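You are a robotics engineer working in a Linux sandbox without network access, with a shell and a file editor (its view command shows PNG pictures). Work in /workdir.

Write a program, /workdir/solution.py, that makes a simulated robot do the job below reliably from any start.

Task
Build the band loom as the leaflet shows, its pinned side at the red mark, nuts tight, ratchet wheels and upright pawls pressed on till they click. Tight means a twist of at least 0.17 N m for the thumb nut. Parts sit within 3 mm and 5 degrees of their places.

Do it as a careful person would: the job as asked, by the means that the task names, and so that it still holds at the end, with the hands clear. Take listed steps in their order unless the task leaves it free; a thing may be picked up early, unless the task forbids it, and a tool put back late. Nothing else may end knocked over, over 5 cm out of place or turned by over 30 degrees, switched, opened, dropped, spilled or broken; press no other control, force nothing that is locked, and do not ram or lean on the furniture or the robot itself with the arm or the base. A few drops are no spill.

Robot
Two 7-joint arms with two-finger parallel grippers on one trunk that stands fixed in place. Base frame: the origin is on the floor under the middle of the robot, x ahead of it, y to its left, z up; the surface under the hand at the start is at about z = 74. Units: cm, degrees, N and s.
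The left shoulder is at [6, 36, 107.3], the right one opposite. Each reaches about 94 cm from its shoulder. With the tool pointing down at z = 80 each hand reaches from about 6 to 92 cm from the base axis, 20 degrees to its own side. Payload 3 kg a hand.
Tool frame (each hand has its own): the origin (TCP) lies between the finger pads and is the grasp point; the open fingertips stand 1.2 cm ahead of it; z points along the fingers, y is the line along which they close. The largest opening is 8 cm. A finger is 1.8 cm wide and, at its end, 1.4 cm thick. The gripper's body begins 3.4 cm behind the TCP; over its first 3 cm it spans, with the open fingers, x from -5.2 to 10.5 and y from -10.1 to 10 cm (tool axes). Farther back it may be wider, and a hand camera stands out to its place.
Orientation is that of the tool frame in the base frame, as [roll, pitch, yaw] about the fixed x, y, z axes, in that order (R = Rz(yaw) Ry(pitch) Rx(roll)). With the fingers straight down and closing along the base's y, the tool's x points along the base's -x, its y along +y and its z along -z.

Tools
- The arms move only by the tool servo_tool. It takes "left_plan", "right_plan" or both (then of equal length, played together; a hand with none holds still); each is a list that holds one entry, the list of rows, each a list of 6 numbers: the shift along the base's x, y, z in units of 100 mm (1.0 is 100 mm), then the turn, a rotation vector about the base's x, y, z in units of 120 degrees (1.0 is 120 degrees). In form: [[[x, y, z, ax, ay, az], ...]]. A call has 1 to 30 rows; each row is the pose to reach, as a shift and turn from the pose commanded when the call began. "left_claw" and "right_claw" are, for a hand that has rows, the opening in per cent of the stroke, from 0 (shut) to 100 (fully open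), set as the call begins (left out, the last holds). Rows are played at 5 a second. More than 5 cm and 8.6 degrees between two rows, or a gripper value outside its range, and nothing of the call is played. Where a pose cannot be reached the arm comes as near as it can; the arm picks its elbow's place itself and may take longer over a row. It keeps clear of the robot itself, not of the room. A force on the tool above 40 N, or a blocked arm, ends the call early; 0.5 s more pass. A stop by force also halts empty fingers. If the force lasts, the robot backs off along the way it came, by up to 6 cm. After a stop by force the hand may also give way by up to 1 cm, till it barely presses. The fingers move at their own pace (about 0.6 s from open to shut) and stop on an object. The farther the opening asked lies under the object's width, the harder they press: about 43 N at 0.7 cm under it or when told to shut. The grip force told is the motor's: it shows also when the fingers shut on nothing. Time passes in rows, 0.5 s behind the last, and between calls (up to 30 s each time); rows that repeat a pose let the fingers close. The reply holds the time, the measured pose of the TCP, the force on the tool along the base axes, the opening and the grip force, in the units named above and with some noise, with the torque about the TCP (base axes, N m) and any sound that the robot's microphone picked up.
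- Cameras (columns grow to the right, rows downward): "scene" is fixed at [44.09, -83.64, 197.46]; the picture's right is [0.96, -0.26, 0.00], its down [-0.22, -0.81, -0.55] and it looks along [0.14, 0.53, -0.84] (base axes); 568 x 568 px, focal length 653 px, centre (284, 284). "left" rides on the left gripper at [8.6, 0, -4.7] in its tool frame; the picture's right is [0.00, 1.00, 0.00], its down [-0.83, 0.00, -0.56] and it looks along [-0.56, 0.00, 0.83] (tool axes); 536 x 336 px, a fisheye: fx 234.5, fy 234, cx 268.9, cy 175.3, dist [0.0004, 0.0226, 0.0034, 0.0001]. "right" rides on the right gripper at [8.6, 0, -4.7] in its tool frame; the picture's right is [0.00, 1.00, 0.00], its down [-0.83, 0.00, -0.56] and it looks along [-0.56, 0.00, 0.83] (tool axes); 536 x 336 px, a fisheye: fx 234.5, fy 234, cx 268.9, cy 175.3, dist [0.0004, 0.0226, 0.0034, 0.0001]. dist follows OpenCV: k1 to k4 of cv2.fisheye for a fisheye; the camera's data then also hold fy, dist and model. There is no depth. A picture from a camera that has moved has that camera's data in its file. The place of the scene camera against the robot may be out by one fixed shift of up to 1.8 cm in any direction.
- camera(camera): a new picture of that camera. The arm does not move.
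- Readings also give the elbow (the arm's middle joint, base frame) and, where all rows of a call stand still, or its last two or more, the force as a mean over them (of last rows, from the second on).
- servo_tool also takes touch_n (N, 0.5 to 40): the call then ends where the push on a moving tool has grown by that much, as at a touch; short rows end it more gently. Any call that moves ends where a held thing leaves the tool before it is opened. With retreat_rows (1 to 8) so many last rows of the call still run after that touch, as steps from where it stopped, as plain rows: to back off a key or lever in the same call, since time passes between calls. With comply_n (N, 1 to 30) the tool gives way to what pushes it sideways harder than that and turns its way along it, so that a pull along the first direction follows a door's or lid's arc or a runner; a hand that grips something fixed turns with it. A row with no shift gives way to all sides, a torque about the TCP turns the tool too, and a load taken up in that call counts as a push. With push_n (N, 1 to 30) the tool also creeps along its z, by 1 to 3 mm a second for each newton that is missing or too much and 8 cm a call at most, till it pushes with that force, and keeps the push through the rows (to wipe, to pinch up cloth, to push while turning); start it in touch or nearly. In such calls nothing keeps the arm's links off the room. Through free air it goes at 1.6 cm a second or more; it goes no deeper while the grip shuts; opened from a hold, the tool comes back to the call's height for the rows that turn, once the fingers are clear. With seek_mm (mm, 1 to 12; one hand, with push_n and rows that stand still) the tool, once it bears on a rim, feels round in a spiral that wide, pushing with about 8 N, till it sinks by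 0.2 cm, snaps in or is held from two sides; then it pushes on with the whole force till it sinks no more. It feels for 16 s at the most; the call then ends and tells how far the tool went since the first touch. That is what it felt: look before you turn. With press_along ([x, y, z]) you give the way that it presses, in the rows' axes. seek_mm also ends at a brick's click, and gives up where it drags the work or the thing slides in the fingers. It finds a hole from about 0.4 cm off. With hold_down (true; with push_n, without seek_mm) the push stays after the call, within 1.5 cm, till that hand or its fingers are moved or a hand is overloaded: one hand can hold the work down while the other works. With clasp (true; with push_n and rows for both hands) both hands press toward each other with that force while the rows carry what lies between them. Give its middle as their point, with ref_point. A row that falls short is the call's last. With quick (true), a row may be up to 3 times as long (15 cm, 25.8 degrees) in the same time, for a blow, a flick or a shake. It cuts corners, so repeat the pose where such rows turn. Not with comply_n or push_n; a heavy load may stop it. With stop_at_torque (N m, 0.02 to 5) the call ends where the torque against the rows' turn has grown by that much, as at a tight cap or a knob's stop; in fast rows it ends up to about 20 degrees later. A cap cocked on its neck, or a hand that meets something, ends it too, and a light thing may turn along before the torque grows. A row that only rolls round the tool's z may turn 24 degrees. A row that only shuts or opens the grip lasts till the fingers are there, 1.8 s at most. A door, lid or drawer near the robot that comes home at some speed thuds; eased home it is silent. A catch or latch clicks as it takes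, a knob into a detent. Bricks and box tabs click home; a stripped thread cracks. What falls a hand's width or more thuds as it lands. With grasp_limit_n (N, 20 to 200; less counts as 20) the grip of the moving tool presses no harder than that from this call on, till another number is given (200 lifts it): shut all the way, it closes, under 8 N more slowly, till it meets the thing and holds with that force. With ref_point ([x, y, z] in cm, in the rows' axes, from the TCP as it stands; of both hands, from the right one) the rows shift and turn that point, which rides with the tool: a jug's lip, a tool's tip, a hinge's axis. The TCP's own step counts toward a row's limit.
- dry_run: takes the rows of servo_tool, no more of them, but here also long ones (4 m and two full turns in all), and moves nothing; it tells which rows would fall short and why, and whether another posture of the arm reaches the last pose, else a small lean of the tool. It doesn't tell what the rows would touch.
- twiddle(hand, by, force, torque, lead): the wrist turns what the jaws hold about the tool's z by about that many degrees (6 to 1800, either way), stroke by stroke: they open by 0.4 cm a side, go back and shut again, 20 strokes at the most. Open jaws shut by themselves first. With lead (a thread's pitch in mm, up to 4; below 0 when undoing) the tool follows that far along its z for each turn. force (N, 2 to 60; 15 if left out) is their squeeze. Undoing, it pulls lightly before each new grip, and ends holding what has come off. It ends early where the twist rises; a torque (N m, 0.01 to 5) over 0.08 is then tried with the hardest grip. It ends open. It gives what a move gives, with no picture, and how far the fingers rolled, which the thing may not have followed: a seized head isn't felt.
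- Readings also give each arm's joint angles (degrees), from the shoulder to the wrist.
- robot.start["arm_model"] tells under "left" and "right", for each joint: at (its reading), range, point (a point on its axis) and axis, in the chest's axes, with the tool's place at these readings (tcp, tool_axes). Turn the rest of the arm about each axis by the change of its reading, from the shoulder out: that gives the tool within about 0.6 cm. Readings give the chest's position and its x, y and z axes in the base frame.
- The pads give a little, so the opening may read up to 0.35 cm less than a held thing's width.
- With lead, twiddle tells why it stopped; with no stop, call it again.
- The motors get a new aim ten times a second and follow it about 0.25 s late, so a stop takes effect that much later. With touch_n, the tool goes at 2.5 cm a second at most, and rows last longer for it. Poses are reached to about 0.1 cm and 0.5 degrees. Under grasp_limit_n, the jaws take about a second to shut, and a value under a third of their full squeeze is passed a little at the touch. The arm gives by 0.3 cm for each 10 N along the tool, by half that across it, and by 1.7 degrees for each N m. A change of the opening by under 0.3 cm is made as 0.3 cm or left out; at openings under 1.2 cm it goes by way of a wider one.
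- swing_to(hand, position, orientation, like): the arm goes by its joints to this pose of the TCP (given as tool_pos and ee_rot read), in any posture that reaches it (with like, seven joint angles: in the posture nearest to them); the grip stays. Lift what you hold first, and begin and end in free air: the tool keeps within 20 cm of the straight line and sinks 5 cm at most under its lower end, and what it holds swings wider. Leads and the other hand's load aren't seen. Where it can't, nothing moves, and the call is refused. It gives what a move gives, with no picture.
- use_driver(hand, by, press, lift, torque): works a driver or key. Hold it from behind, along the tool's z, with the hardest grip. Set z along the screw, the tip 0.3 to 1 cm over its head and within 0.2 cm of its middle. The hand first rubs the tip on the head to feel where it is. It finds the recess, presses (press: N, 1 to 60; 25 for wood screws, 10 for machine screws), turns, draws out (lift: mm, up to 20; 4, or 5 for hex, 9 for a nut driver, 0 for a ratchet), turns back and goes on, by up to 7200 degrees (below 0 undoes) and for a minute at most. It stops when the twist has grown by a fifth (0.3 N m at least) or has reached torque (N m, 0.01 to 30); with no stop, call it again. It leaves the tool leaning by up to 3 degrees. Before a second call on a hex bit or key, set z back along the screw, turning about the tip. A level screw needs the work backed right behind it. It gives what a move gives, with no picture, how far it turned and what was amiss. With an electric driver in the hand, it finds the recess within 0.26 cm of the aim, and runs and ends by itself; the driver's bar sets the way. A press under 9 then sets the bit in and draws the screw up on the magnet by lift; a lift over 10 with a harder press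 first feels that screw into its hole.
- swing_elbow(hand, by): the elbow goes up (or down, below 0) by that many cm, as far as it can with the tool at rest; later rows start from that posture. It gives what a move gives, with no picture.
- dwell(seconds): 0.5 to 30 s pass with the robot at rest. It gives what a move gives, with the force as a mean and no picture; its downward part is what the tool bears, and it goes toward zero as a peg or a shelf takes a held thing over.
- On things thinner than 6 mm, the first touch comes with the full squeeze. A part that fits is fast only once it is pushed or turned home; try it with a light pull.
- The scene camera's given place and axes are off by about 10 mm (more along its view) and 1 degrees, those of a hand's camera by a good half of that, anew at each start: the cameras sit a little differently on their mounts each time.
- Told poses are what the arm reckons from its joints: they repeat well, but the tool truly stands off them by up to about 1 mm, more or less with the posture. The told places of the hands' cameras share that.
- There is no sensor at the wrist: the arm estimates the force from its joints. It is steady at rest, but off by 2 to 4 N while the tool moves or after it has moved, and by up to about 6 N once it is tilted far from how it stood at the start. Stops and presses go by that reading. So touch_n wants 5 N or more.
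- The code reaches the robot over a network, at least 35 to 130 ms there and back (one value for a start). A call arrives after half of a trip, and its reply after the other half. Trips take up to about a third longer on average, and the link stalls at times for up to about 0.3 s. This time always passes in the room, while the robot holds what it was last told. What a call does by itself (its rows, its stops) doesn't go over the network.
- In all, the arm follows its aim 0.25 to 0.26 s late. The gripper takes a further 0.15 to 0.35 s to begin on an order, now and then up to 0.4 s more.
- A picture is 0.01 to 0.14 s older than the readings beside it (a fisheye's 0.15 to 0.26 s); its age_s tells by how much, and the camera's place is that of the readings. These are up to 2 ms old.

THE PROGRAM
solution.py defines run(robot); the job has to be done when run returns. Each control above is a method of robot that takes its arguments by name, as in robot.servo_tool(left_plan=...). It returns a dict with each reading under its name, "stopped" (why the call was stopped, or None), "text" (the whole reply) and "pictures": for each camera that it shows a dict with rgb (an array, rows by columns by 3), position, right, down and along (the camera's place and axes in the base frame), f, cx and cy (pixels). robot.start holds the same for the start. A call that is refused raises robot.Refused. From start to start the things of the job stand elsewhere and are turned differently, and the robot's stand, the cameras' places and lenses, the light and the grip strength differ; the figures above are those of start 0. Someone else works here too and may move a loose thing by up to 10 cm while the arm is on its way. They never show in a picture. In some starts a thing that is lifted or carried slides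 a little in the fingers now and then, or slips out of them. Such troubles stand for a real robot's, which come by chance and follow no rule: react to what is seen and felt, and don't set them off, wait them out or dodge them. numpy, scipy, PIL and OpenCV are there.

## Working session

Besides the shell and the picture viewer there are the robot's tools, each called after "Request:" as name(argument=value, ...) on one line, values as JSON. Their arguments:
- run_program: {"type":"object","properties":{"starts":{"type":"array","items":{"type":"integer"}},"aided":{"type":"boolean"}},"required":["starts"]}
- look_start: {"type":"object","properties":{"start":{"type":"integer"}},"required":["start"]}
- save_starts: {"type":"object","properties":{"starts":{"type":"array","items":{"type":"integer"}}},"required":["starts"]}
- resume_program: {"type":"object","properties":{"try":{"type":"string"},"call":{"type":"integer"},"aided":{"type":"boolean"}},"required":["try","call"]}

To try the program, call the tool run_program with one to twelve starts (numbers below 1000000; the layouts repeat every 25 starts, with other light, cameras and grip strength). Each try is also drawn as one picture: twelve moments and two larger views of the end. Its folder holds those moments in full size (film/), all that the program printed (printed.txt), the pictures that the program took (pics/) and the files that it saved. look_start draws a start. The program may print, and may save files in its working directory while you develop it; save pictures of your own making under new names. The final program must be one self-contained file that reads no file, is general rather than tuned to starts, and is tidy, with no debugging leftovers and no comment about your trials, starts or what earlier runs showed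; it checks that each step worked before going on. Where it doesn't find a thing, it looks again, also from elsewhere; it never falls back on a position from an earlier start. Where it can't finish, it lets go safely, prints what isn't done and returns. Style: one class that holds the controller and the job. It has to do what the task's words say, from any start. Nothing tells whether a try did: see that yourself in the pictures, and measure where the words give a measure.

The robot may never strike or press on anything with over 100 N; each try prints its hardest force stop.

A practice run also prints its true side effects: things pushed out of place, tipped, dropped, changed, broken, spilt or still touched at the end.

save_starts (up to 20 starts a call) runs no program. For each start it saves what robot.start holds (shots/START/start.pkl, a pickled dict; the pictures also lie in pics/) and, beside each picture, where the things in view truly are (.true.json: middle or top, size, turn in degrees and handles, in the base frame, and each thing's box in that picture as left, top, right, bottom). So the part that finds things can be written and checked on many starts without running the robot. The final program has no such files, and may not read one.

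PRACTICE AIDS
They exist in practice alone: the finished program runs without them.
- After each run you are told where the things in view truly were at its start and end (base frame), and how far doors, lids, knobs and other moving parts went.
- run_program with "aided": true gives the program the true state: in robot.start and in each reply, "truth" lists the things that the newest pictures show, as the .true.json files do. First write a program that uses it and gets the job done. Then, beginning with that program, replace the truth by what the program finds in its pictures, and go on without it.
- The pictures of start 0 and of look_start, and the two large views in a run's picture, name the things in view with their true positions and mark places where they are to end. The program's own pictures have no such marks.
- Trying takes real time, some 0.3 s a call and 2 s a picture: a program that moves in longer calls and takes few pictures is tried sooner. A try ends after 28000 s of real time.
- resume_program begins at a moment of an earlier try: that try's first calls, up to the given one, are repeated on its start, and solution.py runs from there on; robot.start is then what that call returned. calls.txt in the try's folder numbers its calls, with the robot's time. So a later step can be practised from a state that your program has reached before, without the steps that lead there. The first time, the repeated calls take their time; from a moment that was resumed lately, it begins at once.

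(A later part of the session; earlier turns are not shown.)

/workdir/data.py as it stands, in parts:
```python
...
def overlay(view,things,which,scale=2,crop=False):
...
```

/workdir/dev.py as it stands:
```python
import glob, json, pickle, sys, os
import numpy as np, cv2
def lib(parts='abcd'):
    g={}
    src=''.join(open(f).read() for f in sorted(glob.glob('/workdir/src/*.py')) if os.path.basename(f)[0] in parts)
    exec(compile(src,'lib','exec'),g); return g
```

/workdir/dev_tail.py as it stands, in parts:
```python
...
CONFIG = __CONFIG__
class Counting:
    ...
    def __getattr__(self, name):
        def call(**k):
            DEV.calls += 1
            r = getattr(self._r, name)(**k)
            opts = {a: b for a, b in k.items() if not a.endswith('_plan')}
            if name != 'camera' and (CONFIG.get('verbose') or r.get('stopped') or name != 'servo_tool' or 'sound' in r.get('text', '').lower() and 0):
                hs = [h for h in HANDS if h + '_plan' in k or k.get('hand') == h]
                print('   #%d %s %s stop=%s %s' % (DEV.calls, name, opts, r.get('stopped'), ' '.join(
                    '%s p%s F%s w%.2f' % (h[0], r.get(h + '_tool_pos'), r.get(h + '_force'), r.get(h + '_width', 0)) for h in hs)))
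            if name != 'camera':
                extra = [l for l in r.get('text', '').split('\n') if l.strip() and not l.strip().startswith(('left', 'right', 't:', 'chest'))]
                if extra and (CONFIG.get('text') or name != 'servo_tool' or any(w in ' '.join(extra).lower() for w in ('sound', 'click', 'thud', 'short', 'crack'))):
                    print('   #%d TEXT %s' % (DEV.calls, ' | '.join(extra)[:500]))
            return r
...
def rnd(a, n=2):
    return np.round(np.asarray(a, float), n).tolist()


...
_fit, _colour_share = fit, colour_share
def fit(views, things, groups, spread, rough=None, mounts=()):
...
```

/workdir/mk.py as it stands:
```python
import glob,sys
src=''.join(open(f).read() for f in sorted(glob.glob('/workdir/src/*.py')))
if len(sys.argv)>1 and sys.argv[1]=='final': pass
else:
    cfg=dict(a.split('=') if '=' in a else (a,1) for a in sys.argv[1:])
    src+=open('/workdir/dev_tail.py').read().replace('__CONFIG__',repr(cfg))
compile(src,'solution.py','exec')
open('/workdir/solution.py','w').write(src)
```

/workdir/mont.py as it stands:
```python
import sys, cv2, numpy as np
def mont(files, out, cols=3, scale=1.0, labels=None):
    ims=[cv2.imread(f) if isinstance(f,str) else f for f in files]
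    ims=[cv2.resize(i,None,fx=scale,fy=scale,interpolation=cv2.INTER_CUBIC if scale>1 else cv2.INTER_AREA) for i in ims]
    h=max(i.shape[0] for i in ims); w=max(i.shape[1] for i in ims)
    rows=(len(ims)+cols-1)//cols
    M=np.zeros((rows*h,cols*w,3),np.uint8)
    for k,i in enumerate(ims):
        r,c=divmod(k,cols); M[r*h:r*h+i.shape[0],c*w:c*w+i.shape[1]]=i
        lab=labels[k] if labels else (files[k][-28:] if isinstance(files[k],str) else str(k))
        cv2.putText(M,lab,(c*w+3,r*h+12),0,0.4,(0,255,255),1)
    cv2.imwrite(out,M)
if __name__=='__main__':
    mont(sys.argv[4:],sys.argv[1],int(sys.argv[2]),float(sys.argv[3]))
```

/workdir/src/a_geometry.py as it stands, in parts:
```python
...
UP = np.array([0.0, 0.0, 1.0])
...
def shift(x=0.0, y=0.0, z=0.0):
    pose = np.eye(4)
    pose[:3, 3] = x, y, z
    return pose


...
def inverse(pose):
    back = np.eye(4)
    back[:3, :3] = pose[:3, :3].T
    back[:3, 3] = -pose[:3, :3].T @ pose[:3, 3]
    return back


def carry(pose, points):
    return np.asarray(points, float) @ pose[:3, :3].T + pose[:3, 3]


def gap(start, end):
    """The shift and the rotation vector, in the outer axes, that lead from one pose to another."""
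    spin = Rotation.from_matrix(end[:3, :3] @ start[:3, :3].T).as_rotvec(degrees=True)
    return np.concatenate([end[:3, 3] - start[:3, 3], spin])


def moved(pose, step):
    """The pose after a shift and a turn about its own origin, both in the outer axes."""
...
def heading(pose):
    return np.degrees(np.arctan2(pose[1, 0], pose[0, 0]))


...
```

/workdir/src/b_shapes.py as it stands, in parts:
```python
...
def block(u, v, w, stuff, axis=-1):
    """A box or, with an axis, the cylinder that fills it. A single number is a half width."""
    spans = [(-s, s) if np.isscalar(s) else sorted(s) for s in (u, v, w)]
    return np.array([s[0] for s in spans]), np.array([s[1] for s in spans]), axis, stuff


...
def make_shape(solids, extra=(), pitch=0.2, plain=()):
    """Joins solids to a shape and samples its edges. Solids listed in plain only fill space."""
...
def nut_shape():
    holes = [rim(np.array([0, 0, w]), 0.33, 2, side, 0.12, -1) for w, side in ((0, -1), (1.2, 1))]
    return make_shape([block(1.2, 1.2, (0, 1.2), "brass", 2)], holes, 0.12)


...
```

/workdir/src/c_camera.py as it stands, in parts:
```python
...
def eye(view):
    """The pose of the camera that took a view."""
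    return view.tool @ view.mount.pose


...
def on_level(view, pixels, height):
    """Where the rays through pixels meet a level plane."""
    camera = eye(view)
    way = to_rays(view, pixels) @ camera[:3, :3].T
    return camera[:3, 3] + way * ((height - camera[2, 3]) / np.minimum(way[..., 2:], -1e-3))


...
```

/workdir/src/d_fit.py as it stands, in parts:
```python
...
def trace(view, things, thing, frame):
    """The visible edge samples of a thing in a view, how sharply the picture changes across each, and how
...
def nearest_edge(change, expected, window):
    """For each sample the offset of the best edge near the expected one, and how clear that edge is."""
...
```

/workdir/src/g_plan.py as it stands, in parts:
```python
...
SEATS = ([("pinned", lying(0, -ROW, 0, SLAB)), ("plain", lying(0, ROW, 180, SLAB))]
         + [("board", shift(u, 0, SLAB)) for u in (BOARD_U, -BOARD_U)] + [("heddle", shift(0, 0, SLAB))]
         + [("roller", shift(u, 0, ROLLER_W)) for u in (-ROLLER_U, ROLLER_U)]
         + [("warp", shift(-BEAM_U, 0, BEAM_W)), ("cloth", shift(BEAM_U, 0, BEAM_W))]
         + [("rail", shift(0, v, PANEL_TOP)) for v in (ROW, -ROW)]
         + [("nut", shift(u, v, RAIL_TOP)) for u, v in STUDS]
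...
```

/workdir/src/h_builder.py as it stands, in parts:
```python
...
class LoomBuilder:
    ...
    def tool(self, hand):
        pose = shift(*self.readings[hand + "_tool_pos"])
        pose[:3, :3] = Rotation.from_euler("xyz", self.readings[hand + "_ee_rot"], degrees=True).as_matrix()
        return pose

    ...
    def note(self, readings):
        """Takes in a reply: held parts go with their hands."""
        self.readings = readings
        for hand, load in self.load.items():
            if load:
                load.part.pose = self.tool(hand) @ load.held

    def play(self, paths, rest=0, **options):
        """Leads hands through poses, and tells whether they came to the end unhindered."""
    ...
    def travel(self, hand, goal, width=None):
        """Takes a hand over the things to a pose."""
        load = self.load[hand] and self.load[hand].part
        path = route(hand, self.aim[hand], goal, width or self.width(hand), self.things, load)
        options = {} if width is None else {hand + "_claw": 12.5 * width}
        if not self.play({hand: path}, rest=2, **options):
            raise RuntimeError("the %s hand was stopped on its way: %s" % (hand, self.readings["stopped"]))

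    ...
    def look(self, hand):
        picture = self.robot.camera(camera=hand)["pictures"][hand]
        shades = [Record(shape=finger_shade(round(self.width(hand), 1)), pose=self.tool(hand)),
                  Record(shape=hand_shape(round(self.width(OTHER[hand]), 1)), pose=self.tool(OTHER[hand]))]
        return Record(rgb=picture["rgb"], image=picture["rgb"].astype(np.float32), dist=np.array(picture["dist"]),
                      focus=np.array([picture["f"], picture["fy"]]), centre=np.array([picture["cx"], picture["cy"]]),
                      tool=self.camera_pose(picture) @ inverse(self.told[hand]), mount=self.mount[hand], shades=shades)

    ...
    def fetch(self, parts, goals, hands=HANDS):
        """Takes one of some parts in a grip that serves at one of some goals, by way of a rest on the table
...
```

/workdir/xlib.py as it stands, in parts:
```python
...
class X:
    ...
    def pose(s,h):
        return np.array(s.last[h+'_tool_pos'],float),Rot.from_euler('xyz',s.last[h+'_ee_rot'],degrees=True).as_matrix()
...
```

View /workdir/runs/009_start0/film.png

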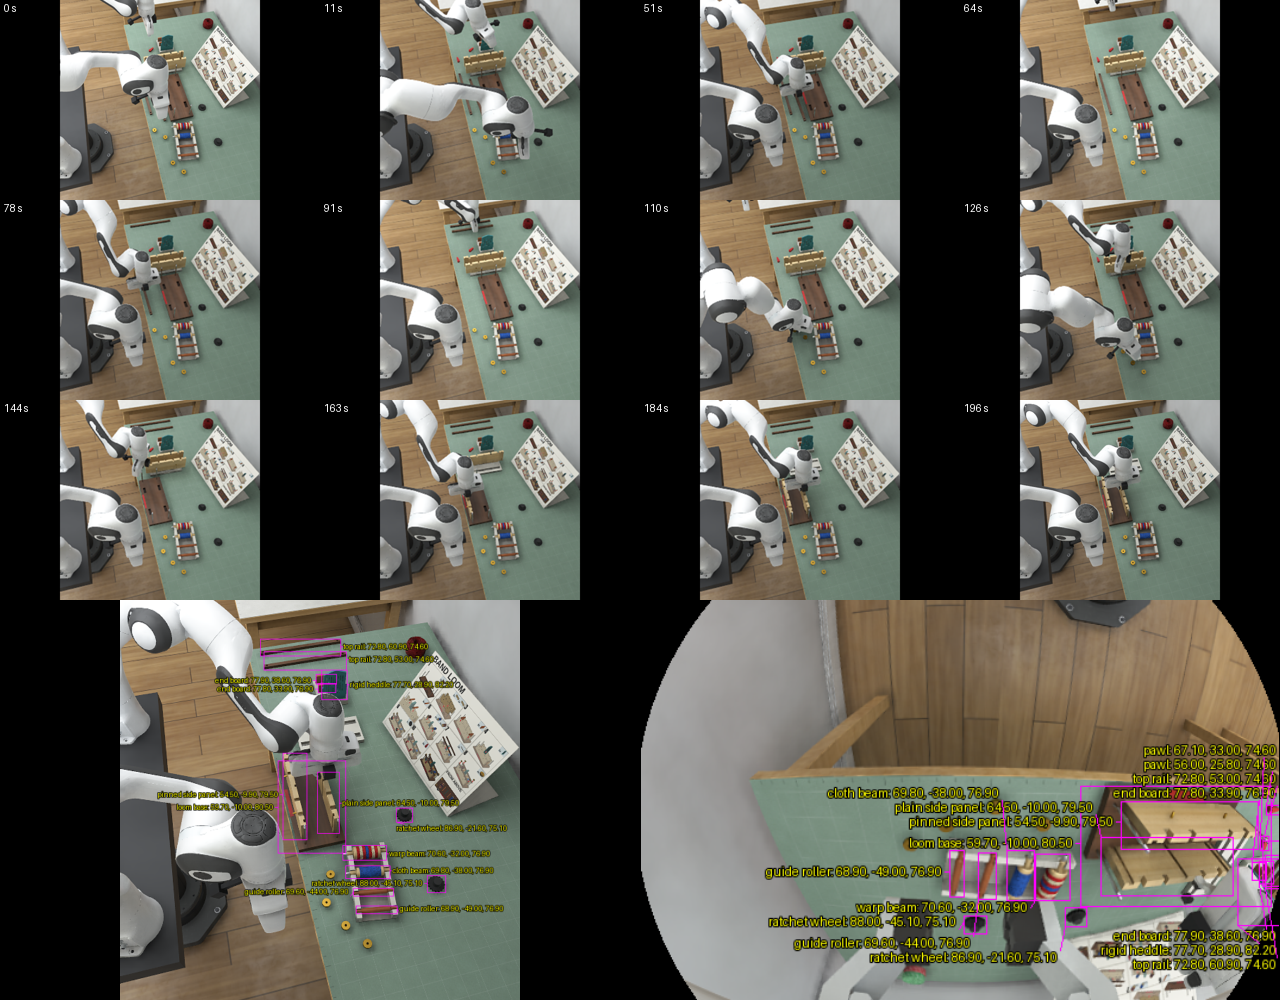

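```bash
cd /workdir && R=runs/009_start0; python3 mont.py v/m.png 2 0.9 $R/fit_044_6_0.jpg $R/fit_050_7_0.jpg $R/fit_074_11_0.jpg $R/fit_074_12_0.jpg $R/fit_086_14_0.jpg $R/fit_086_15_0.jpg
```

```text
(no output)
```

View /workdir/v/m.png

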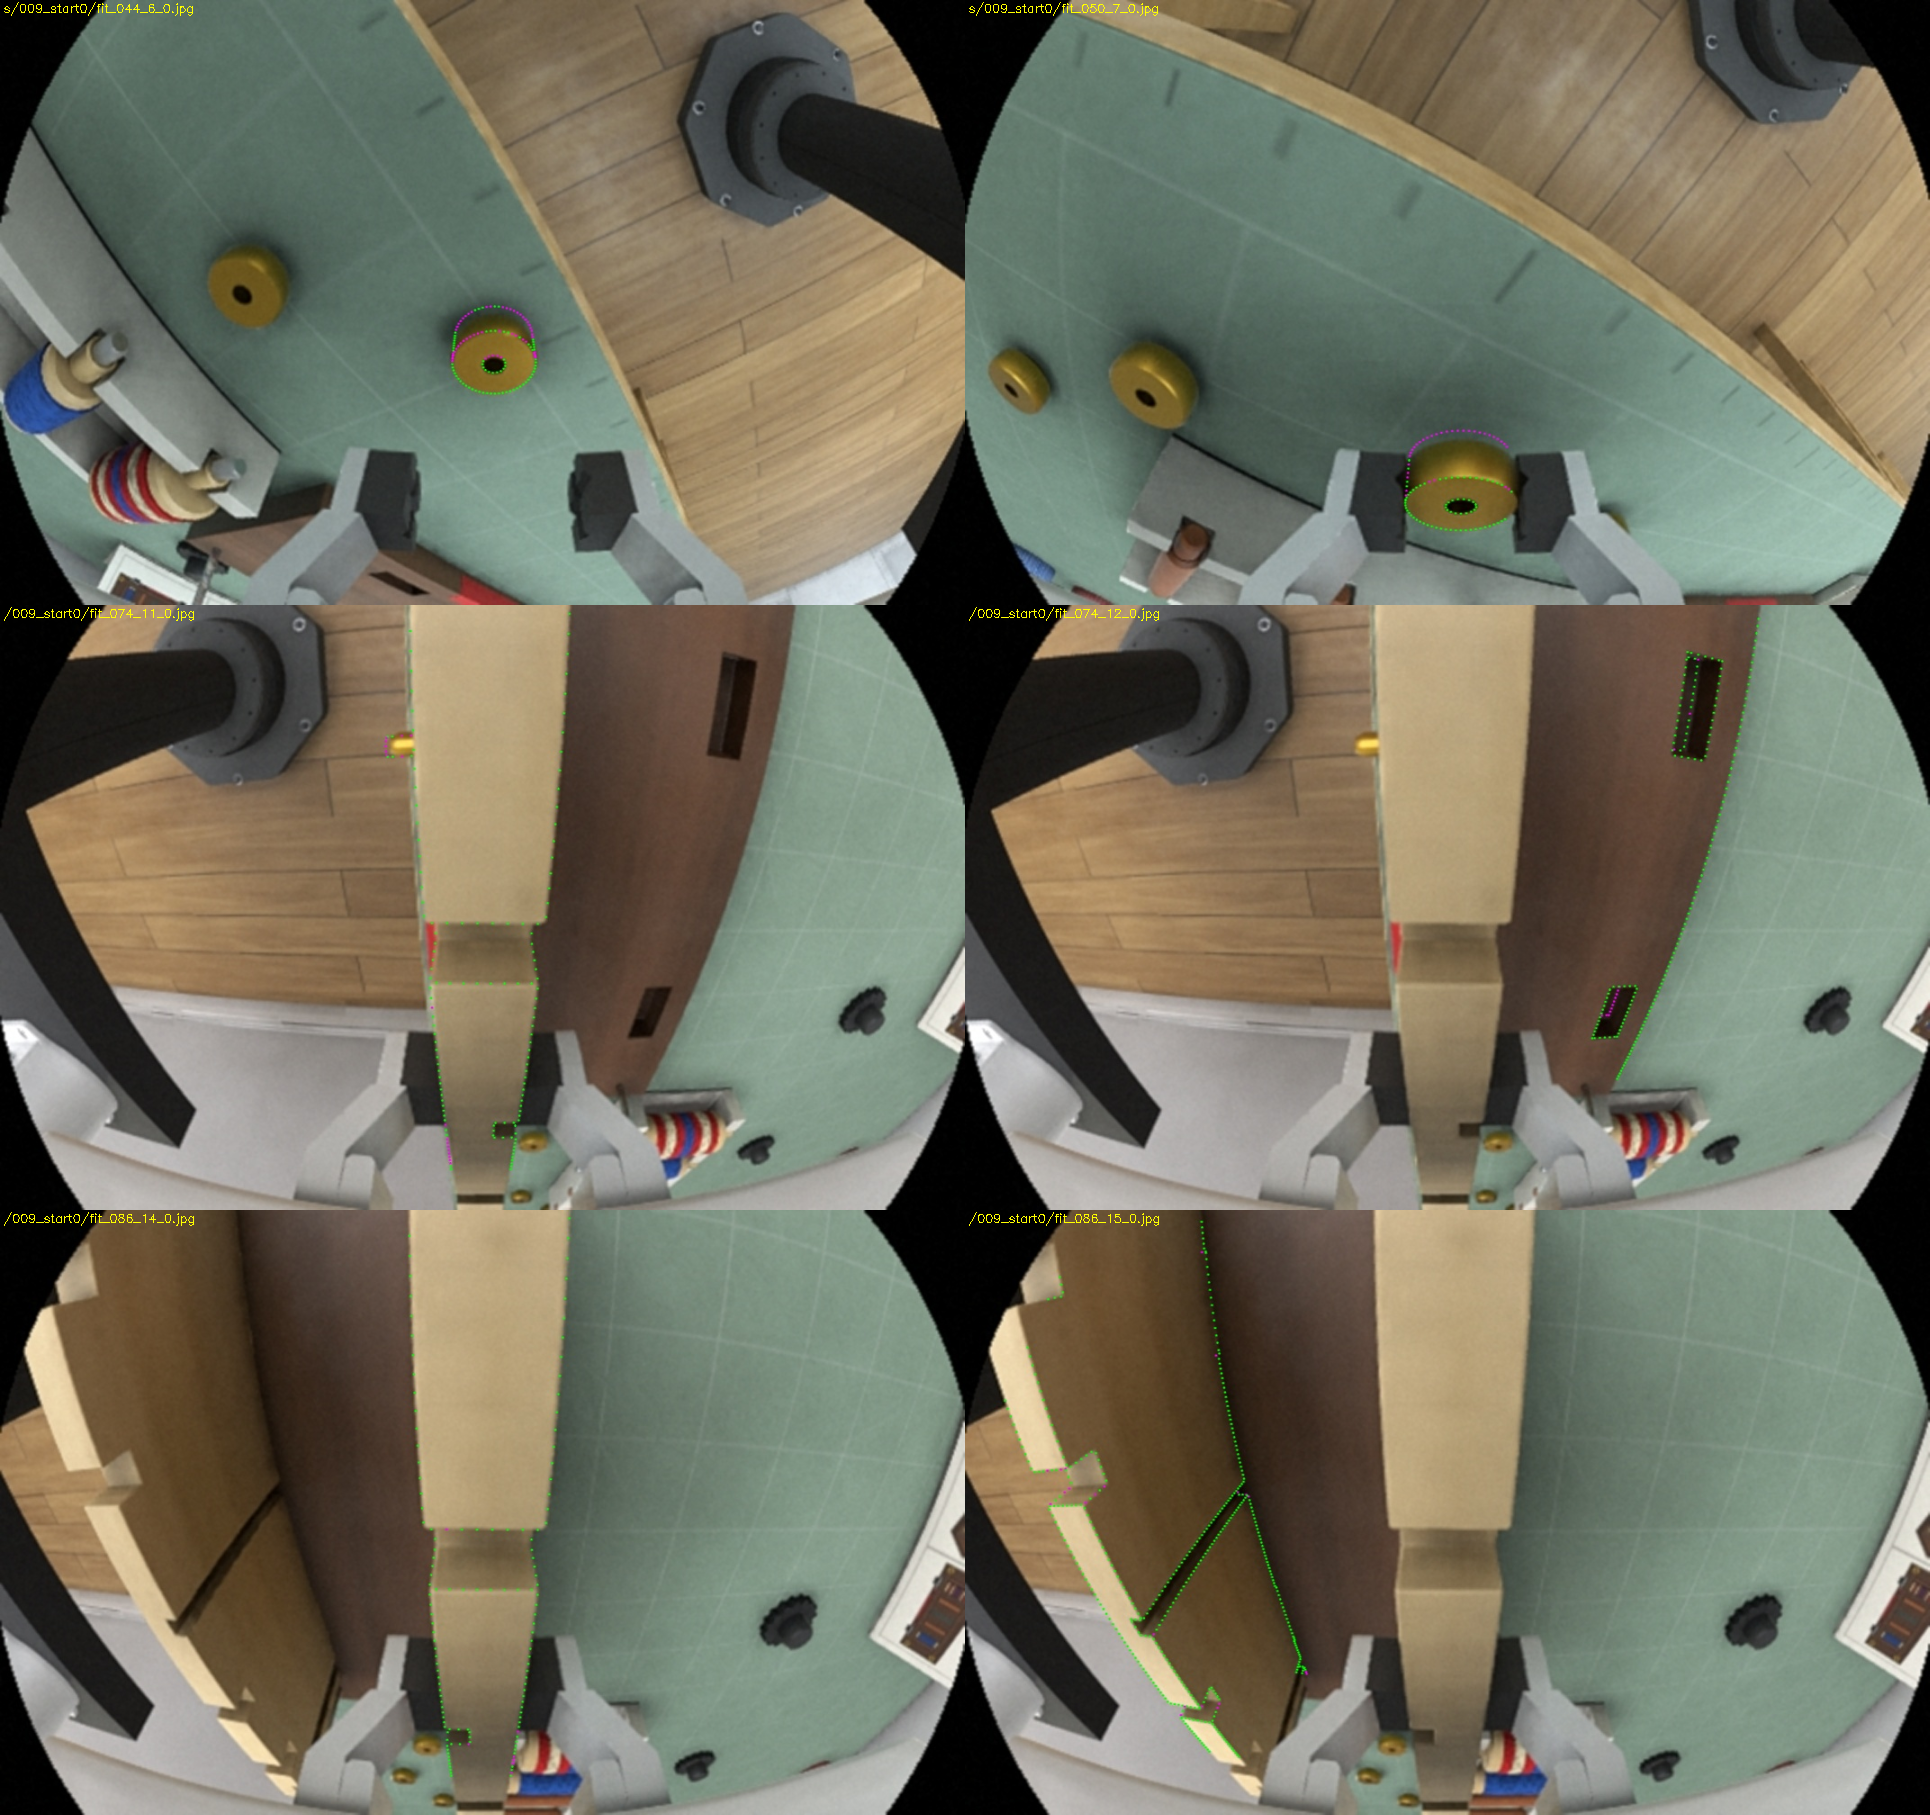

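```bash
cd /workdir && cat > t17.py <<'E'
from data import *
import copy
R='runs/009_start0/'
def load(n): return pickle.load(open(R+n+'.pkl','rb'))
V,T,G,sp,ro=load('fit_074_12')
print('tool',V[0].tool.round(3)); b=G[0][0]; p0=b.pose.copy(); print(p0.round(3),heading(p0))
for spread,rough in (((0.3,0.3,0.1,0.1,0.1,1),None),((.3,.3,.3,1,1,1),None),((.3,.3,.3,1,1,.02),None),((.3,.3,.1,.1,.1,.02),None)):
    b.pose=p0.copy()
    for i in range(3): o=fit(V,T,G,spread,rough)[0]
    t=trace(V[0],T,b,b.pose); f,c=nearest_edge(t.change,np.zeros(len(t.weight)),2.0)
    print(spread,'share %.2f'%o.share,gap(np.eye(4),inverse(p0)@b.pose).round(2),'doubt',o.doubt.round(3),'rms %.2f'%np.sqrt(np.average(np.minimum(f**2,2),weights=c*t.weight)))
# mount from close views
for n in ('fit_058_8','fit_065_9'):
    V,T,G,sp,ro=load(n)
    for v in V:
        m0=v.mount.pose.copy(); p0=G[0][0].pose.copy()
        o=fit([v],T,G,(1,1,1,2,2,2),ro)[0]; print(n,'share %.2f'%o.share,gap(np.eye(4),inverse(p0)@G[0][0].pose).round(2),o.doubt.round(3)); G[0][0].pose=p0
E
python3 t17.py
```

```text
tool [[ 4.0000e-03  1.0000e+00 -0.0000e+00  5.5097e+01]
 [ 1.0000e+00 -4.0000e-03  0.0000e+00 -9.8790e+00]
 [ 0.0000e+00 -0.0000e+00 -1.0000e+00  8.5739e+01]
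 [ 0.0000e+00  0.0000e+00  0.0000e+00  1.0000e+00]]
[[-1.0000e-03  1.0000e+00  1.0000e-03  5.9813e+01]
 [-1.0000e+00 -1.0000e-03  1.0000e-03 -9.9700e+00]
 [ 1.0000e-03 -1.0000e-03  1.0000e+00  7.4054e+01]
 [ 0.0000e+00  0.0000e+00  0.0000e+00  1.0000e+00]] -90.03914776305893
(0.3, 0.3, 0.1, 0.1, 0.1, 1) share 0.91 [ 0.01 -0.01 -0.01 -0.02 -0.01 -0.64] doubt [0.021 0.031 0.043 0.098 0.095 0.091] rms 0.28
(0.3, 0.3, 0.3, 1, 1, 1) share 0.90 [ 0.01 -0.04  0.06 -0.41  0.06 -0.58] doubt [0.024 0.043 0.079 0.463 0.305 0.224] rms 0.26
(0.3, 0.3, 0.3, 1, 1, 0.02) share 0.91 [ 0.07 -0.1   0.19 -1.06  0.84 -0.  ] doubt [0.036 0.04  0.071 0.453 0.089 0.02 ] rms 0.33
(0.3, 0.3, 0.1, 0.1, 0.1, 0.02) share 0.77 [ 0.06  0.07 -0.03 -0.03  0.09 -0.01] doubt [0.023 0.04  0.055 0.099 0.092 0.02 ] rms 0.71
fit_058_8 share 0.86 [-0.02  0.01  0.   -0.18 -0.08 -0.08] [0.018 0.012 0.022 0.091 0.064 0.042]
fit_058_8 share 0.92 [-0.01  0.02  0.06 -0.13  0.14  0.04] [0.009 0.01  0.015 0.079 0.051 0.038]
fit_065_9 share 0.83 [-0.02 -0.02  0.02 -0.24 -0.12 -0.16] [0.017 0.012 0.02  0.081 0.055 0.044]
fit_065_9 share 0.90 [-0.04  0.03  0.07 -0.15 -0.03 -0.11] [0.01  0.01  0.014 0.077 0.051 0.037]
```

```bash
cd /workdir && cat > t17.py <<'E'
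from data import *
R='runs/009_start0/'
def load(n): return pickle.load(open(R+n+'.pkl','rb'))
V,T,G,sp,ro=load('fit_074_12')
b=G[0][0]
t=trace(V[0],T,b,b.pose); f,c=nearest_edge(t.change,np.zeros(len(t.weight)),5.0)
o=np.argsort(t.pixels[:,1])
P=carry(inverse(b.pose),on_level(V[0],t.pixels,76.05))
far=[i for i in o if P[i,1]>6.7]
print([(round(P[i,0]),round(f[i],1)) for i in far[::5]])
im=overlay(V[0],T,[b],3)[:, 850:1400]
V2,T2,G2,sp,ro=load('fit_065_9')
im2=overlay(V2[0],T2,[G2[0][0]],3)
cv2.imwrite('v/m.png',np.hstack([im,im2]))
print(json.load(open(glob.glob(R+'pics/074_left.json')[0])))
print(gap(V[0].mount.pose,V[0].mount.pose))
E
python3 t17.py
```

```text
[(-12, np.float64(1.4)), (-11, np.float64(1.1)), (-9, np.float64(1.0)), (-8, np.float64(0.6)), (-6, np.float64(0.5)), (-5, np.float64(0.2)), (-3, np.float64(0.1)), (-2, np.float64(0.1)), (0, np.float64(-0.3)), (1, np.float64(-0.3)), (3, np.float64(-0.5)), (4, np.float64(-0.5)), (6, np.float64(-0.5)), (7, np.float64(-0.9)), (9, np.float64(-0.6)), (10, np.float64(-0.9)), (12, np.float64(-1.0)), (13, np.float64(-1.1)), (15, np.float64(-1.3))]Traceback (most recent call last):
  File "/workdir/t17.py", line 15, in <module>
    print(json.load(open(glob.glob(R+'pics/074_left.json')[0])))
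                         ~~~~~~~~~~~~~~~~~~~~~~~~~~~~~~~~~^^^
IndexError: list index out of range
```

View /workdir/v/m.png

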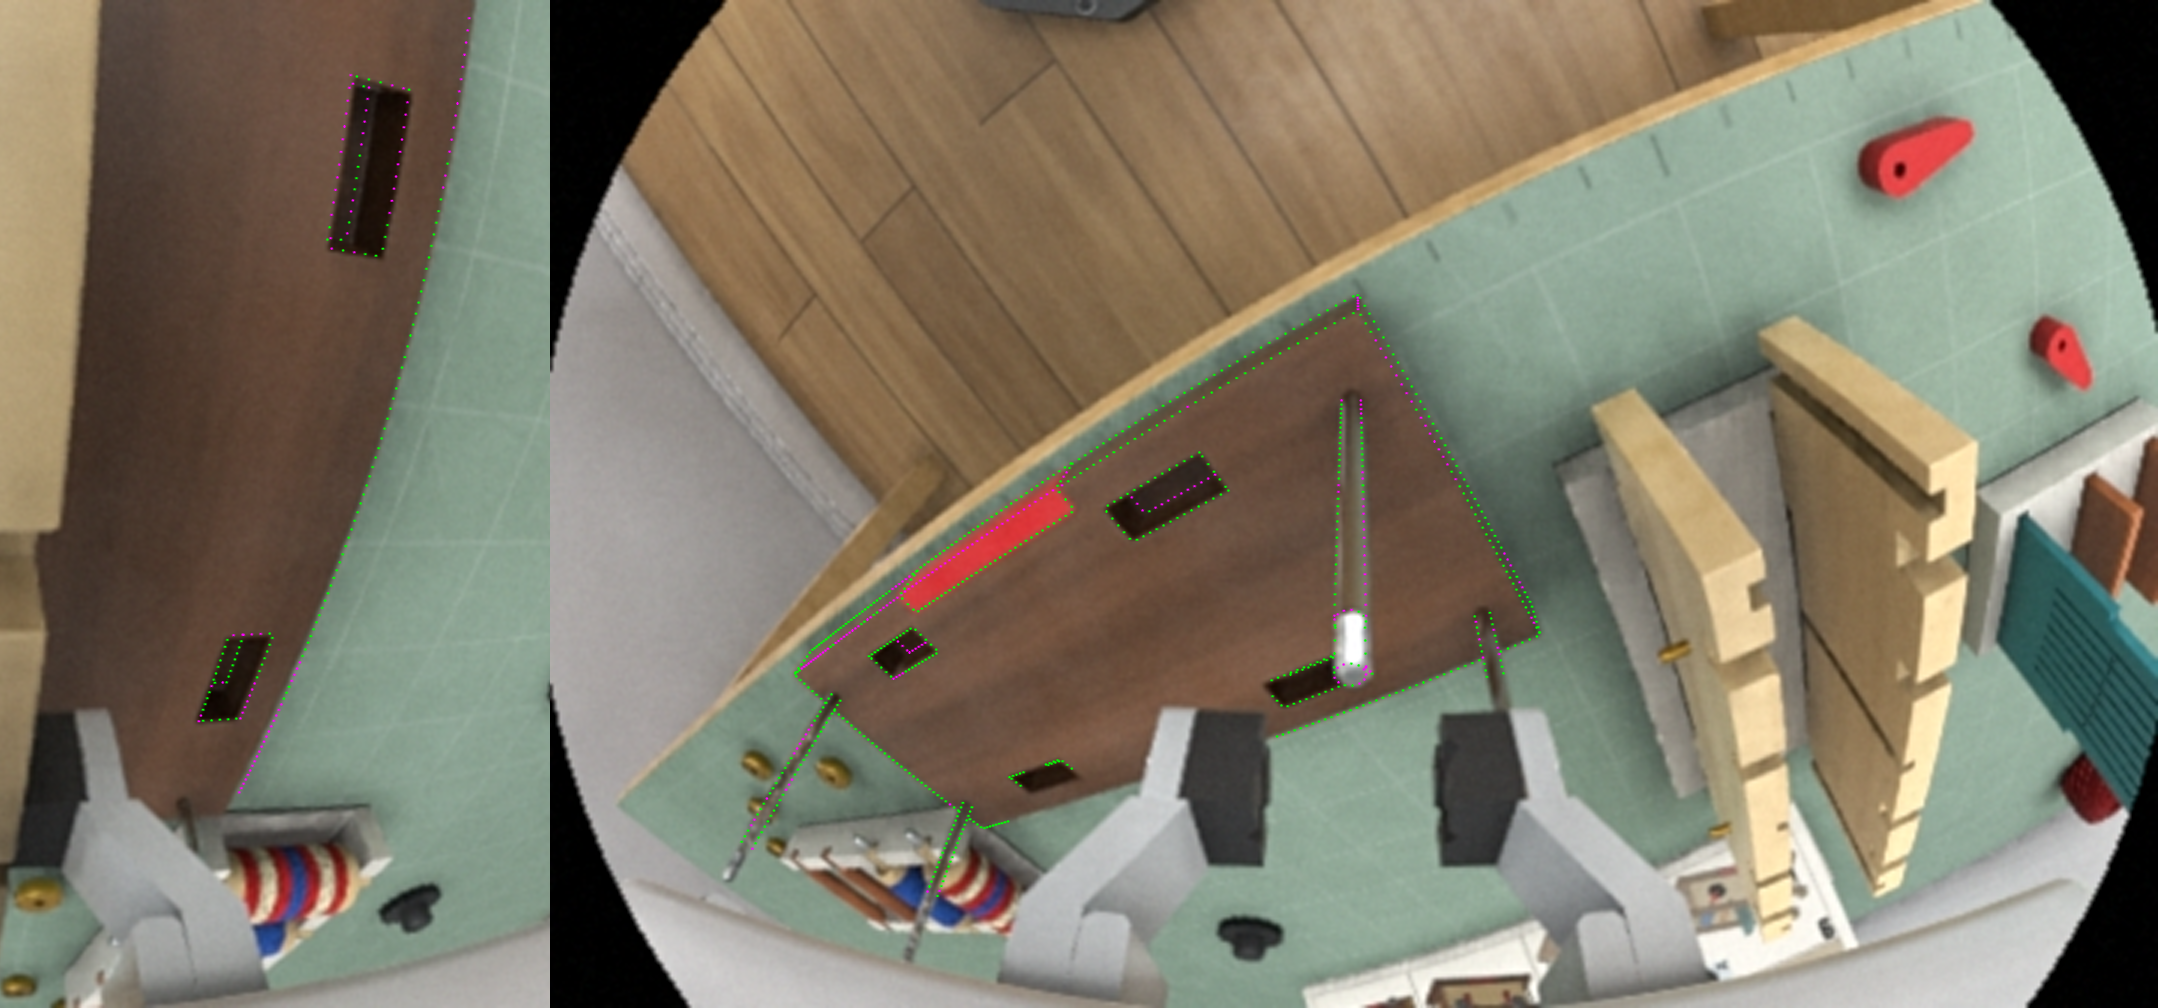

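```bash
cd /workdir && cat > s1.py <<'E'
kind,seat=SEATS[0]
plan=b.fetch([t for t in b.things if t.kind==kind],[b.base.pose@seat]); h=plan.hand
load=b.load[h]; p0=b.base.pose.copy()
T=b.base.pose@seat@shift(z=2.6)@inverse(load.held)
b.travel(h,T)
def rep(tag):
    v=b.look(h); b.base.pose=p0.copy()
    for i in range(2): o=_fit([v],b.things,[[b.base]],(0.3,0.3,0.1,0.1,0.1,1))[0]
    print(tag,'tool-aim',rnd(gap(b.aim[h],b.tool(h))),'view-tool',rnd(gap(b.tool(h),v.tool)),'base',rnd(gap(p0,b.base.pose)),b.readings[h+'_joint angles'])
    b.base.pose=p0.copy()
rep('first'); rep('again')
for i in range(2):
    b.note(b.robot.dwell(seconds=1.0)); rep('dwell')
for s in (3,-3,3,-3):
    up=moved(T,np.array([0,0,1.5,0,0,s]))
    b.play({h:[moved(T,1.5*UP),up,up,up,moved(T,1.5*UP),T]},rest=2); rep('from %d'%s)
E
python3 mk.py from=009_start0/ck_00.pkl script=s1.py
```

```text
(no output)
```

Request:
resume_program(try="009_start0", call=65)

```text
start 0: the program ran to its end; ended at 172 s after 22 calls; force stops 0; side effects: wr loom front is still touched; picture: runs/010_start0/film.png
truly, at the start (base frame, cm): loom base middle [72.5, -10.0, 80.5], turned -90.0 degrees; pinned side panel middle [72.3, 11.2, 79.3], turned -1.0 degrees; plain side panel middle [72.4, 17.8, 79.3], turned 179.0 degrees; end board middle [77.9, 38.6, 76.9], turned -91.0 degrees; end board middle [77.8, 33.9, 76.9], turned -91.0 degrees; rigid heddle middle [77.7, 28.9, 82.2], turned -91.0 degrees; warp beam middle [70.6, -32.0, 76.9], turned -98.0 degrees; guide roller middle [69.6, -44.0, 76.9], turned -98.0 degrees; top rail middle [54.9, -3.0, 74.6], turned -89.0 degrees; cloth beam middle [69.8, -38.0, 76.9], turned -98.0 degrees; guide roller middle [68.9, -49.0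, 76.9], turned -98.0 degrees; top rail middle [61.4, -9.1, 74.6], turned -86.0 degrees; ratchet wheel middle [86.9, -21.6, 75.1], turned -8.0 degrees; pawl middle [56.0, 25.8, 74.6], turned 6.0 degrees; ratchet wheel middle [88.0, -45.1, 75.1], turned -48.0 degrees; pawl middle [67.1, 33.0, 74.6], turned -54.0 degrees
truly, at the end (base frame, cm): loom base middle [59.7, -10.0, 80.5], turned -90.0 degrees; pinned side panel middle [54.6, -10.0, 82.2], turned -90.0 degrees; plain side panel middle [72.4, 17.8, 79.3], turned 179.0 degrees; end board middle [77.9, 38.6, 76.9], turned -91.0 degrees; end board middle [77.8, 33.9, 76.9], turned -91.0 degrees; rigid heddle middle [77.7, 28.9, 82.2], turned -91.0 degrees; warp beam middle [70.6, -32.0, 76.9], turned -98.0 degrees; guide roller middle [69.6, -44.0, 76.9], turned -98.0 degrees; top rail middle [72.8, 53.0, 74.6], turned 0.0 degrees; cloth beam middle [69.8, -38.0, 76.9], turned -98.0 degrees; guide roller middle [68.9, -49.0, 76.9], turned -98.0 degrees; top rail middle [72.8, 60.9, 74.6], turned 0.0 degrees; ratchet wheel middle [86.9, -21.6, 75.1], turned -8.0 degrees; ratchet wheel middle [88.0, -45.1, 75.1], turned -48.0 degrees; pawl middle [67.1, 33.0, 74.6], turned -54.0 degrees; thumb nut middle [59.8, -35.5, 74.6], turned -125.0 degrees
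   pick pinned left at [72.3, 11.8, 83.1] z[0.0, -0.0, -1.0] cost 1.1 -> [55.1, -10.0, 76.1]
   #68 fit0 panel rack share 0.95 n579 step [0.03, 0.02, 0.03, -0.04, 0.0, -0.0]
   #68 colour pinned 0.84 n1351
first tool-aim [0.03, 0.01, -0.06, -0.05, -0.07, 0.34] view-tool [-0.03, 0.04, 0.01, -0.02, -0.01, -0.01] base [-0.04, 0.01, -0.03, -0.01, 0.01, -0.18] [24.7, 38.6, 21.0, 98.0, -17.8, 46.6, -36.0]
again tool-aim [0.03, 0.01, -0.06, -0.05, -0.07, 0.34] view-tool [-0.03, 0.03, 0.01, -0.02, -0.01, -0.01] base [-0.03, -0.0, -0.03, -0.01, 0.02, -0.17] [24.7, 38.6, 21.0, 98.0, -17.8, 46.6, -36.0]
   #76 dwell {'seconds': 1.0} stop=None 
dwell tool-aim [0.03, 0.02, -0.03, -0.05, -0.07, -0.16] view-tool [-0.02, 0.02, -0.02, -0.01, 0.01, 0.01] base [-0.02, 0.01, -0.07, 0.01, 0.02, -0.16] [24.6, 38.6, 21.1, 98.0, -17.8, 46.7, -36.5]
   #78 dwell {'seconds': 1.0} stop=None 
dwell tool-aim [0.03, 0.02, -0.03, -0.05, -0.07, -0.16] view-tool [-0.02, 0.02, -0.02, -0.01, 0.01, 0.01] base [-0.01, 0.0, -0.08, 0.01, 0.02, -0.15] [24.6, 38.6, 21.1, 98.0, -17.8, 46.7, -36.5]
from 3 tool-aim [0.0, -0.0, -0.03, -0.05, -0.07, 0.24] view-tool [-0.02, 0.02, 0.03, -0.07, 0.02, -0.02] base [-0.02, -0.01, -0.04, 0.01, 0.01, -0.16] [24.6, 38.5, 21.0, 98.1, -17.7, 46.6, -36.1]
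from -3 tool-aim [-0.08, -0.01, -0.04, -0.15, -0.07, -0.36] view-tool [0.03, 0.01, 0.02, 0.0, 0.0, 0.06] base [-0.04, -0.01, -0.01, -0.02, 0.02, -0.15] [24.5, 38.5, 21.1, 98.2, -17.8, 46.5, -36.6]
from 3 tool-aim [-0.08, -0.0, -0.05, -0.15, 0.03, 0.14] view-tool [0.02, 0.02, 0.04, 0.02, -0.05, 0.01] base [-0.01, -0.02, -0.03, 0.01, 0.01, -0.15] [24.6, 38.5, 21.1, 98.2, -17.7, 46.6, -36.2]
from -3 tool-aim [0.02, 0.03, -0.06, -0.05, 0.03, 0.14] view-tool [0.01, 0.02, 0.01, -0.06, -0.02, 0.02] base [-0.0, -0.01, -0.13, 0.02, 0.02, -0.17] [24.6, 38.6, 21.1, 98.0, -17.7, 46.7, -36.3]
== end: call 87 t=171 cpu=3
```

```bash
cd /workdir && python3 - <<'E'
s=open('src/h_builder.py').read()
s=s.replace('''        picture = self.robot.camera(camera=hand)["pictures"][hand]
''','''        """A view from a hand's camera. A picture is older than its pose, so it waits till the arm has stopped creeping."""
        for _ in range(3):
            before = self.tool(hand)
            self.note(self.robot.dwell(seconds=0.5))
            if (np.abs(gap(before, self.tool(hand))) < (0.08,) * 3 + (0.15,) * 3).all():
                break
        picture = self.robot.camera(camera=hand)["pictures"][hand]
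''')
open('src/h_builder.py','w').write(s)
s=open('src/b_shapes.py').read()
s=s.replace('''    return make_shape([block(1.2, 1.2, (0, 1.2), "brass", 2)], holes, 0.12)''','''    solids = [block(radius, radius, (rise, 1.2 - rise), "brass", 2) for radius, rise in ((1.2, 0.28), (1.12, 0.08), (0.9, 0.0))]
    shape = make_shape(solids, holes, 0.12, plain=(0, 2))
    shape.round = [0]
    return shape''')
open('src/b_shapes.py','w').write(s)
s=open('dev_tail.py').read()
s=s.replace("if name != 'camera' and (CONFIG.get('verbose') or r.get('stopped') or name != 'servo_tool' or 'sound' in r.get('text', '').lower() and 0):","if name not in ('camera', 'dwell') and (CONFIG.get('verbose') and opts or r.get('stopped') or name != 'servo_tool'):")
s=s.replace("            if name != 'camera':\n                extra","            if name not in ('camera', 'dwell'):\n                extra")
open('dev_tail.py','w').write(s)
E
python3 mk.py from=009_start0/ck_02.pkl save verbose until=11
```

```text
(no output)
```

Request:
resume_program(try="009_start0", call=93)

```text
start 0: the program ran to its end; ended at 281 s after 47 calls; force stops 0; side effects: wr loom end0 is still touched; picture: runs/011_start0/film.png
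truly, at the start (base frame, cm): loom base middle [72.5, -10.0, 80.5], turned -90.0 degrees; pinned side panel middle [72.3, 11.2, 79.3], turned -1.0 degrees; plain side panel middle [72.4, 17.8, 79.3], turned 179.0 degrees; end board middle [77.9, 38.6, 76.9], turned -91.0 degrees; end board middle [77.8, 33.9, 76.9], turned -91.0 degrees; rigid heddle middle [77.7, 28.9, 82.2], turned -91.0 degrees; warp beam middle [70.6, -32.0, 76.9], turned -98.0 degrees; guide roller middle [69.6, -44.0, 76.9], turned -98.0 degrees; top rail middle [54.9, -3.0, 74.6], turned -89.0 degrees; cloth beam middle [69.8, -38.0, 76.9], turned -98.0 degrees; guide roller middle [68.9, -49.0, 76.9], turned -98.0 degrees; top rail middle [61.4, -9.1, 74.6], turned -86.0 degrees; ratchet wheel middle [86.9, -21.6, 75.1], turned -8.0 degrees; pawl middle [56.0, 25.8, 74.6], turned 6.0 degrees; ratchet wheel middle [88.0, -45.1, 75.1], turned -48.0 degrees; pawl middle [67.1, 33.0, 74.6], turned -54.0 degrees
truly, at the end (base frame, cm): loom base middle [59.7, -10.0, 80.5], turned -90.0 degrees; pinned side panel middle [54.5, -9.9, 79.5], turned -90.0 degrees; plain side panel middle [64.5, -10.0, 79.5], turned 90.0 degrees; end board middle [59.6, -21.6, 87.0], turned 90.0 degrees; end board middle [77.8, 33.9, 76.9], turned -91.0 degrees; rigid heddle middle [77.7, 28.9, 82.2], turned -91.0 degrees; warp beam middle [70.6, -32.0, 76.9], turned -98.0 degrees; guide roller middle [69.6, -44.0, 76.9], turned -98.0 degrees; top rail middle [72.8, 53.0, 74.6], turned 0.0 degrees; cloth beam middle [69.8, -38.0, 76.9], turned -98.0 degrees; guide roller middle [68.9, -49.0, 76.9], turned -98.0 degrees; top rail middle [72.8, 60.9, 74.6], turned 0.0 degrees; ratchet wheel middle [86.9,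 -21.6, 75.1], turned -8.0 degrees; pawl middle [56.0, 25.8, 74.6], turned 6.0 degrees; ratchet wheel middle [88.0, -45.1, 75.1], turned -48.0 degrees; pawl middle [67.1, 33.0, 74.6], turned -54.0 degrees
 24.125000000000004} stop=None l p[76.9, -3.25, 78.39] F[1.1, 0.1, 1.4] w1.91
   pick board right at [77.0, -7.0, 78.9] z[0.0, 0.0, -1.0] cost 1.0 -> [59.7, -22.2, 76.0]
   #109 servo_tool {'right_claw': 23.75} stop=None r p[77.02, -7.01, 83.34] F[0.6, -1.4, 0.8] w1.89
   #111 fit2 board share 0.86 n94 step [-0.08, -0.33, -0.04, -0.01, 0.01, 0.55]
   #111 colour board 0.90 n154
   #113 servo_tool {'touch_n': 9} stop=None r p[76.94, -7.31, 78.83] F[1.4, -0.9, 2.5] w1.89
   #114 servo_tool {'right_claw': 0.0} stop=None r p[76.92, -7.3, 78.82] F[1.3, -0.8, 2.4] w0.73
   #118 fit3 held board share 0.85 n90 step [0.38, 0.04, -0.37, -0.0, 0.74, -0.08]
   #118 fit4 base share 0.92 n891 step [-0.08, 0.11, 0.12, 0.09, 0.03, -0.16]
   #122 lined up in 4: miss [0.015, 0.015, -0.012, 0.165, 0.022, 0.012]
   #123 servo_tool {'touch_n': 7} stop=stopped in row 4 (right hand): the force on the tool changed by as much as was asked; the commanded pose now lies on the row's line, as far along as the tool got r p[60.2, -22.12, 89.2] F[1.3, 0.3, 1.3] w0.73
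   #126 fit5 held board share 0.85 n90 step [0.09, 0.0, -0.03, 0.02, 0.29, -0.08]
   #126 fit6 base share 0.93 n884 step [-0.0, -0.01, 0.0, 0.0, 0.01, 0.04]
   #130 lined up in 4: miss [-0.036, -0.0, 0.019, 0.095, -0.276, -0.029]
   #131 servo_tool {'touch_n': 7} stop=stopped in row 4 (right hand): the force on the tool changed by as much as was asked; the commanded pose now lies on the row's line, as far along as the tool got r p[60.27, -22.14, 89.2] F[1.0, 1.2, 1.1] w0.73
   #134 fit7 held board share 0.87 n89 step [-0.01, -0.01, -0.14, 0.05, -1.94, 0.14]
   #134 fit8 base share 0.44 n364 step [0.01, -0.03, 0.06, -0.03, 0.03, 0.5]
   #138 lined up in 4: miss [0.025, -0.032, -0.619, -0.023, -0.106, 0.012]
   #139 servo_tool {'touch_n': 7} stop=stopped in row 3 (right hand): the force on the tool changed by as much as was asked; the commanded pose now lies on the row's line, as far along as the tool got r p[59.9, -21.54, 89.3] F[0.6, -0.4, 2.0] w0.73
Traceback (most recent call last):
  File "solution.py", line 1369, in run
    b.build()
    ~~~~~~~^^
  File "solution.py", line 1241, in build
    self.assemble(kind, seat)
    ~~~~~~~~~~~~~^^^^^^^^^^^^
  File "solution.py", line 1340, in assemble
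    super().assemble(kind, seat)
    ~~~~~~~~~~~~~~~~^^^^^^^^^^^^
  File "solution.py", line 1233, in assemble
    raise RuntimeError("the %s did not go in" % kind)
RuntimeError: the board did not go in
== fail: call 140 t=281 cpu=9
```

```bash
cd /workdir && R=runs/011_start0; head -c 1500 $R/printed.txt; python3 mont.py v/m.png 2 0.8 $(ls $R/fit_*_[0-4]_0.jpg $R/fit_*_7_0.jpg)
```

```text
== 02: call 93 t=196 cpu=0
   seat board
   pick board left at [73.7, 38.6, 79.0] z[0.54, -0.02, -0.84] cost 15.8 -> [77.0, -7.0, 74.0]
   #94 servo_tool {'left_claw': 23.75} stop=None l p[71.22, 38.78, 82.78] F[0.3, 0.5, 0.2] w1.89
   #96 fit0 board rack share 0.69 n264 step [-0.03, 0.11, -0.01, 0.04, -0.01, 0.06]
   #96 colour board 0.84 n110
   #98 servo_tool {'touch_n': 9} stop=None l p[73.73, 38.67, 79.03] F[0.1, 0.4, 1.3] w1.89
   #99 servo_tool {'left_claw': 0.0} stop=None l p[73.76, 38.68, 79.02] F[0.2, 0.5, 1.4] w0.73
   #103 fit1 held board share 0.75 n42 step [0.35, 0.06, -0.27, 0.01, 0.61, 0.04]
   #105 servo_tool {'touch_n': 6} stop=None l p[76.92, -3.24, 78.64] F[0.7, 0.4, 3.8] w0.73
   #106 servo_tool {'left_claw': 24.125000000000004} stop=None l p[76.9, -3.25, 78.39] F[1.1, 0.1, 1.4] w1.91
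   pick board right at [77.0, -7.0, 78.9] z[0.0, 0.0, -1.0] cost 1.0 -> [59.7, -22.2, 76.0]
   #109 servo_tool {'right_claw': 23.75} stop=None r p[77.02, -7.01, 83.34] F[0.6, -1.4, 0.8] w1.89
   #111 fit2 board share 0.86 n94 step [-0.08, -0.33, -0.04, -0.01, 0.01, 0.55]
   #111 colour board 0.90 n154
   #113 servo_tool {'touch_n': 9} stop=None r p[76.94, -7.31, 78.83] F[1.4, -0.9, 2.5] w1.89
   #114 servo_tool {'right_claw': 0.0} stop=None r p[76.92, -7.3, 78.82] F[1.3, -0.8, 2.4] w0.73
   #118 fit3 held board share 0.85 n90 step [0.38, 0.04, -0.37, -0.0, 0.74, -0.08]
   #118 fit4 base share 0.92 n891 step [-0.08, 0.11, 0.12, 0.09, 0.03, -0.16]
   #122 lined up in 4: miss [
```

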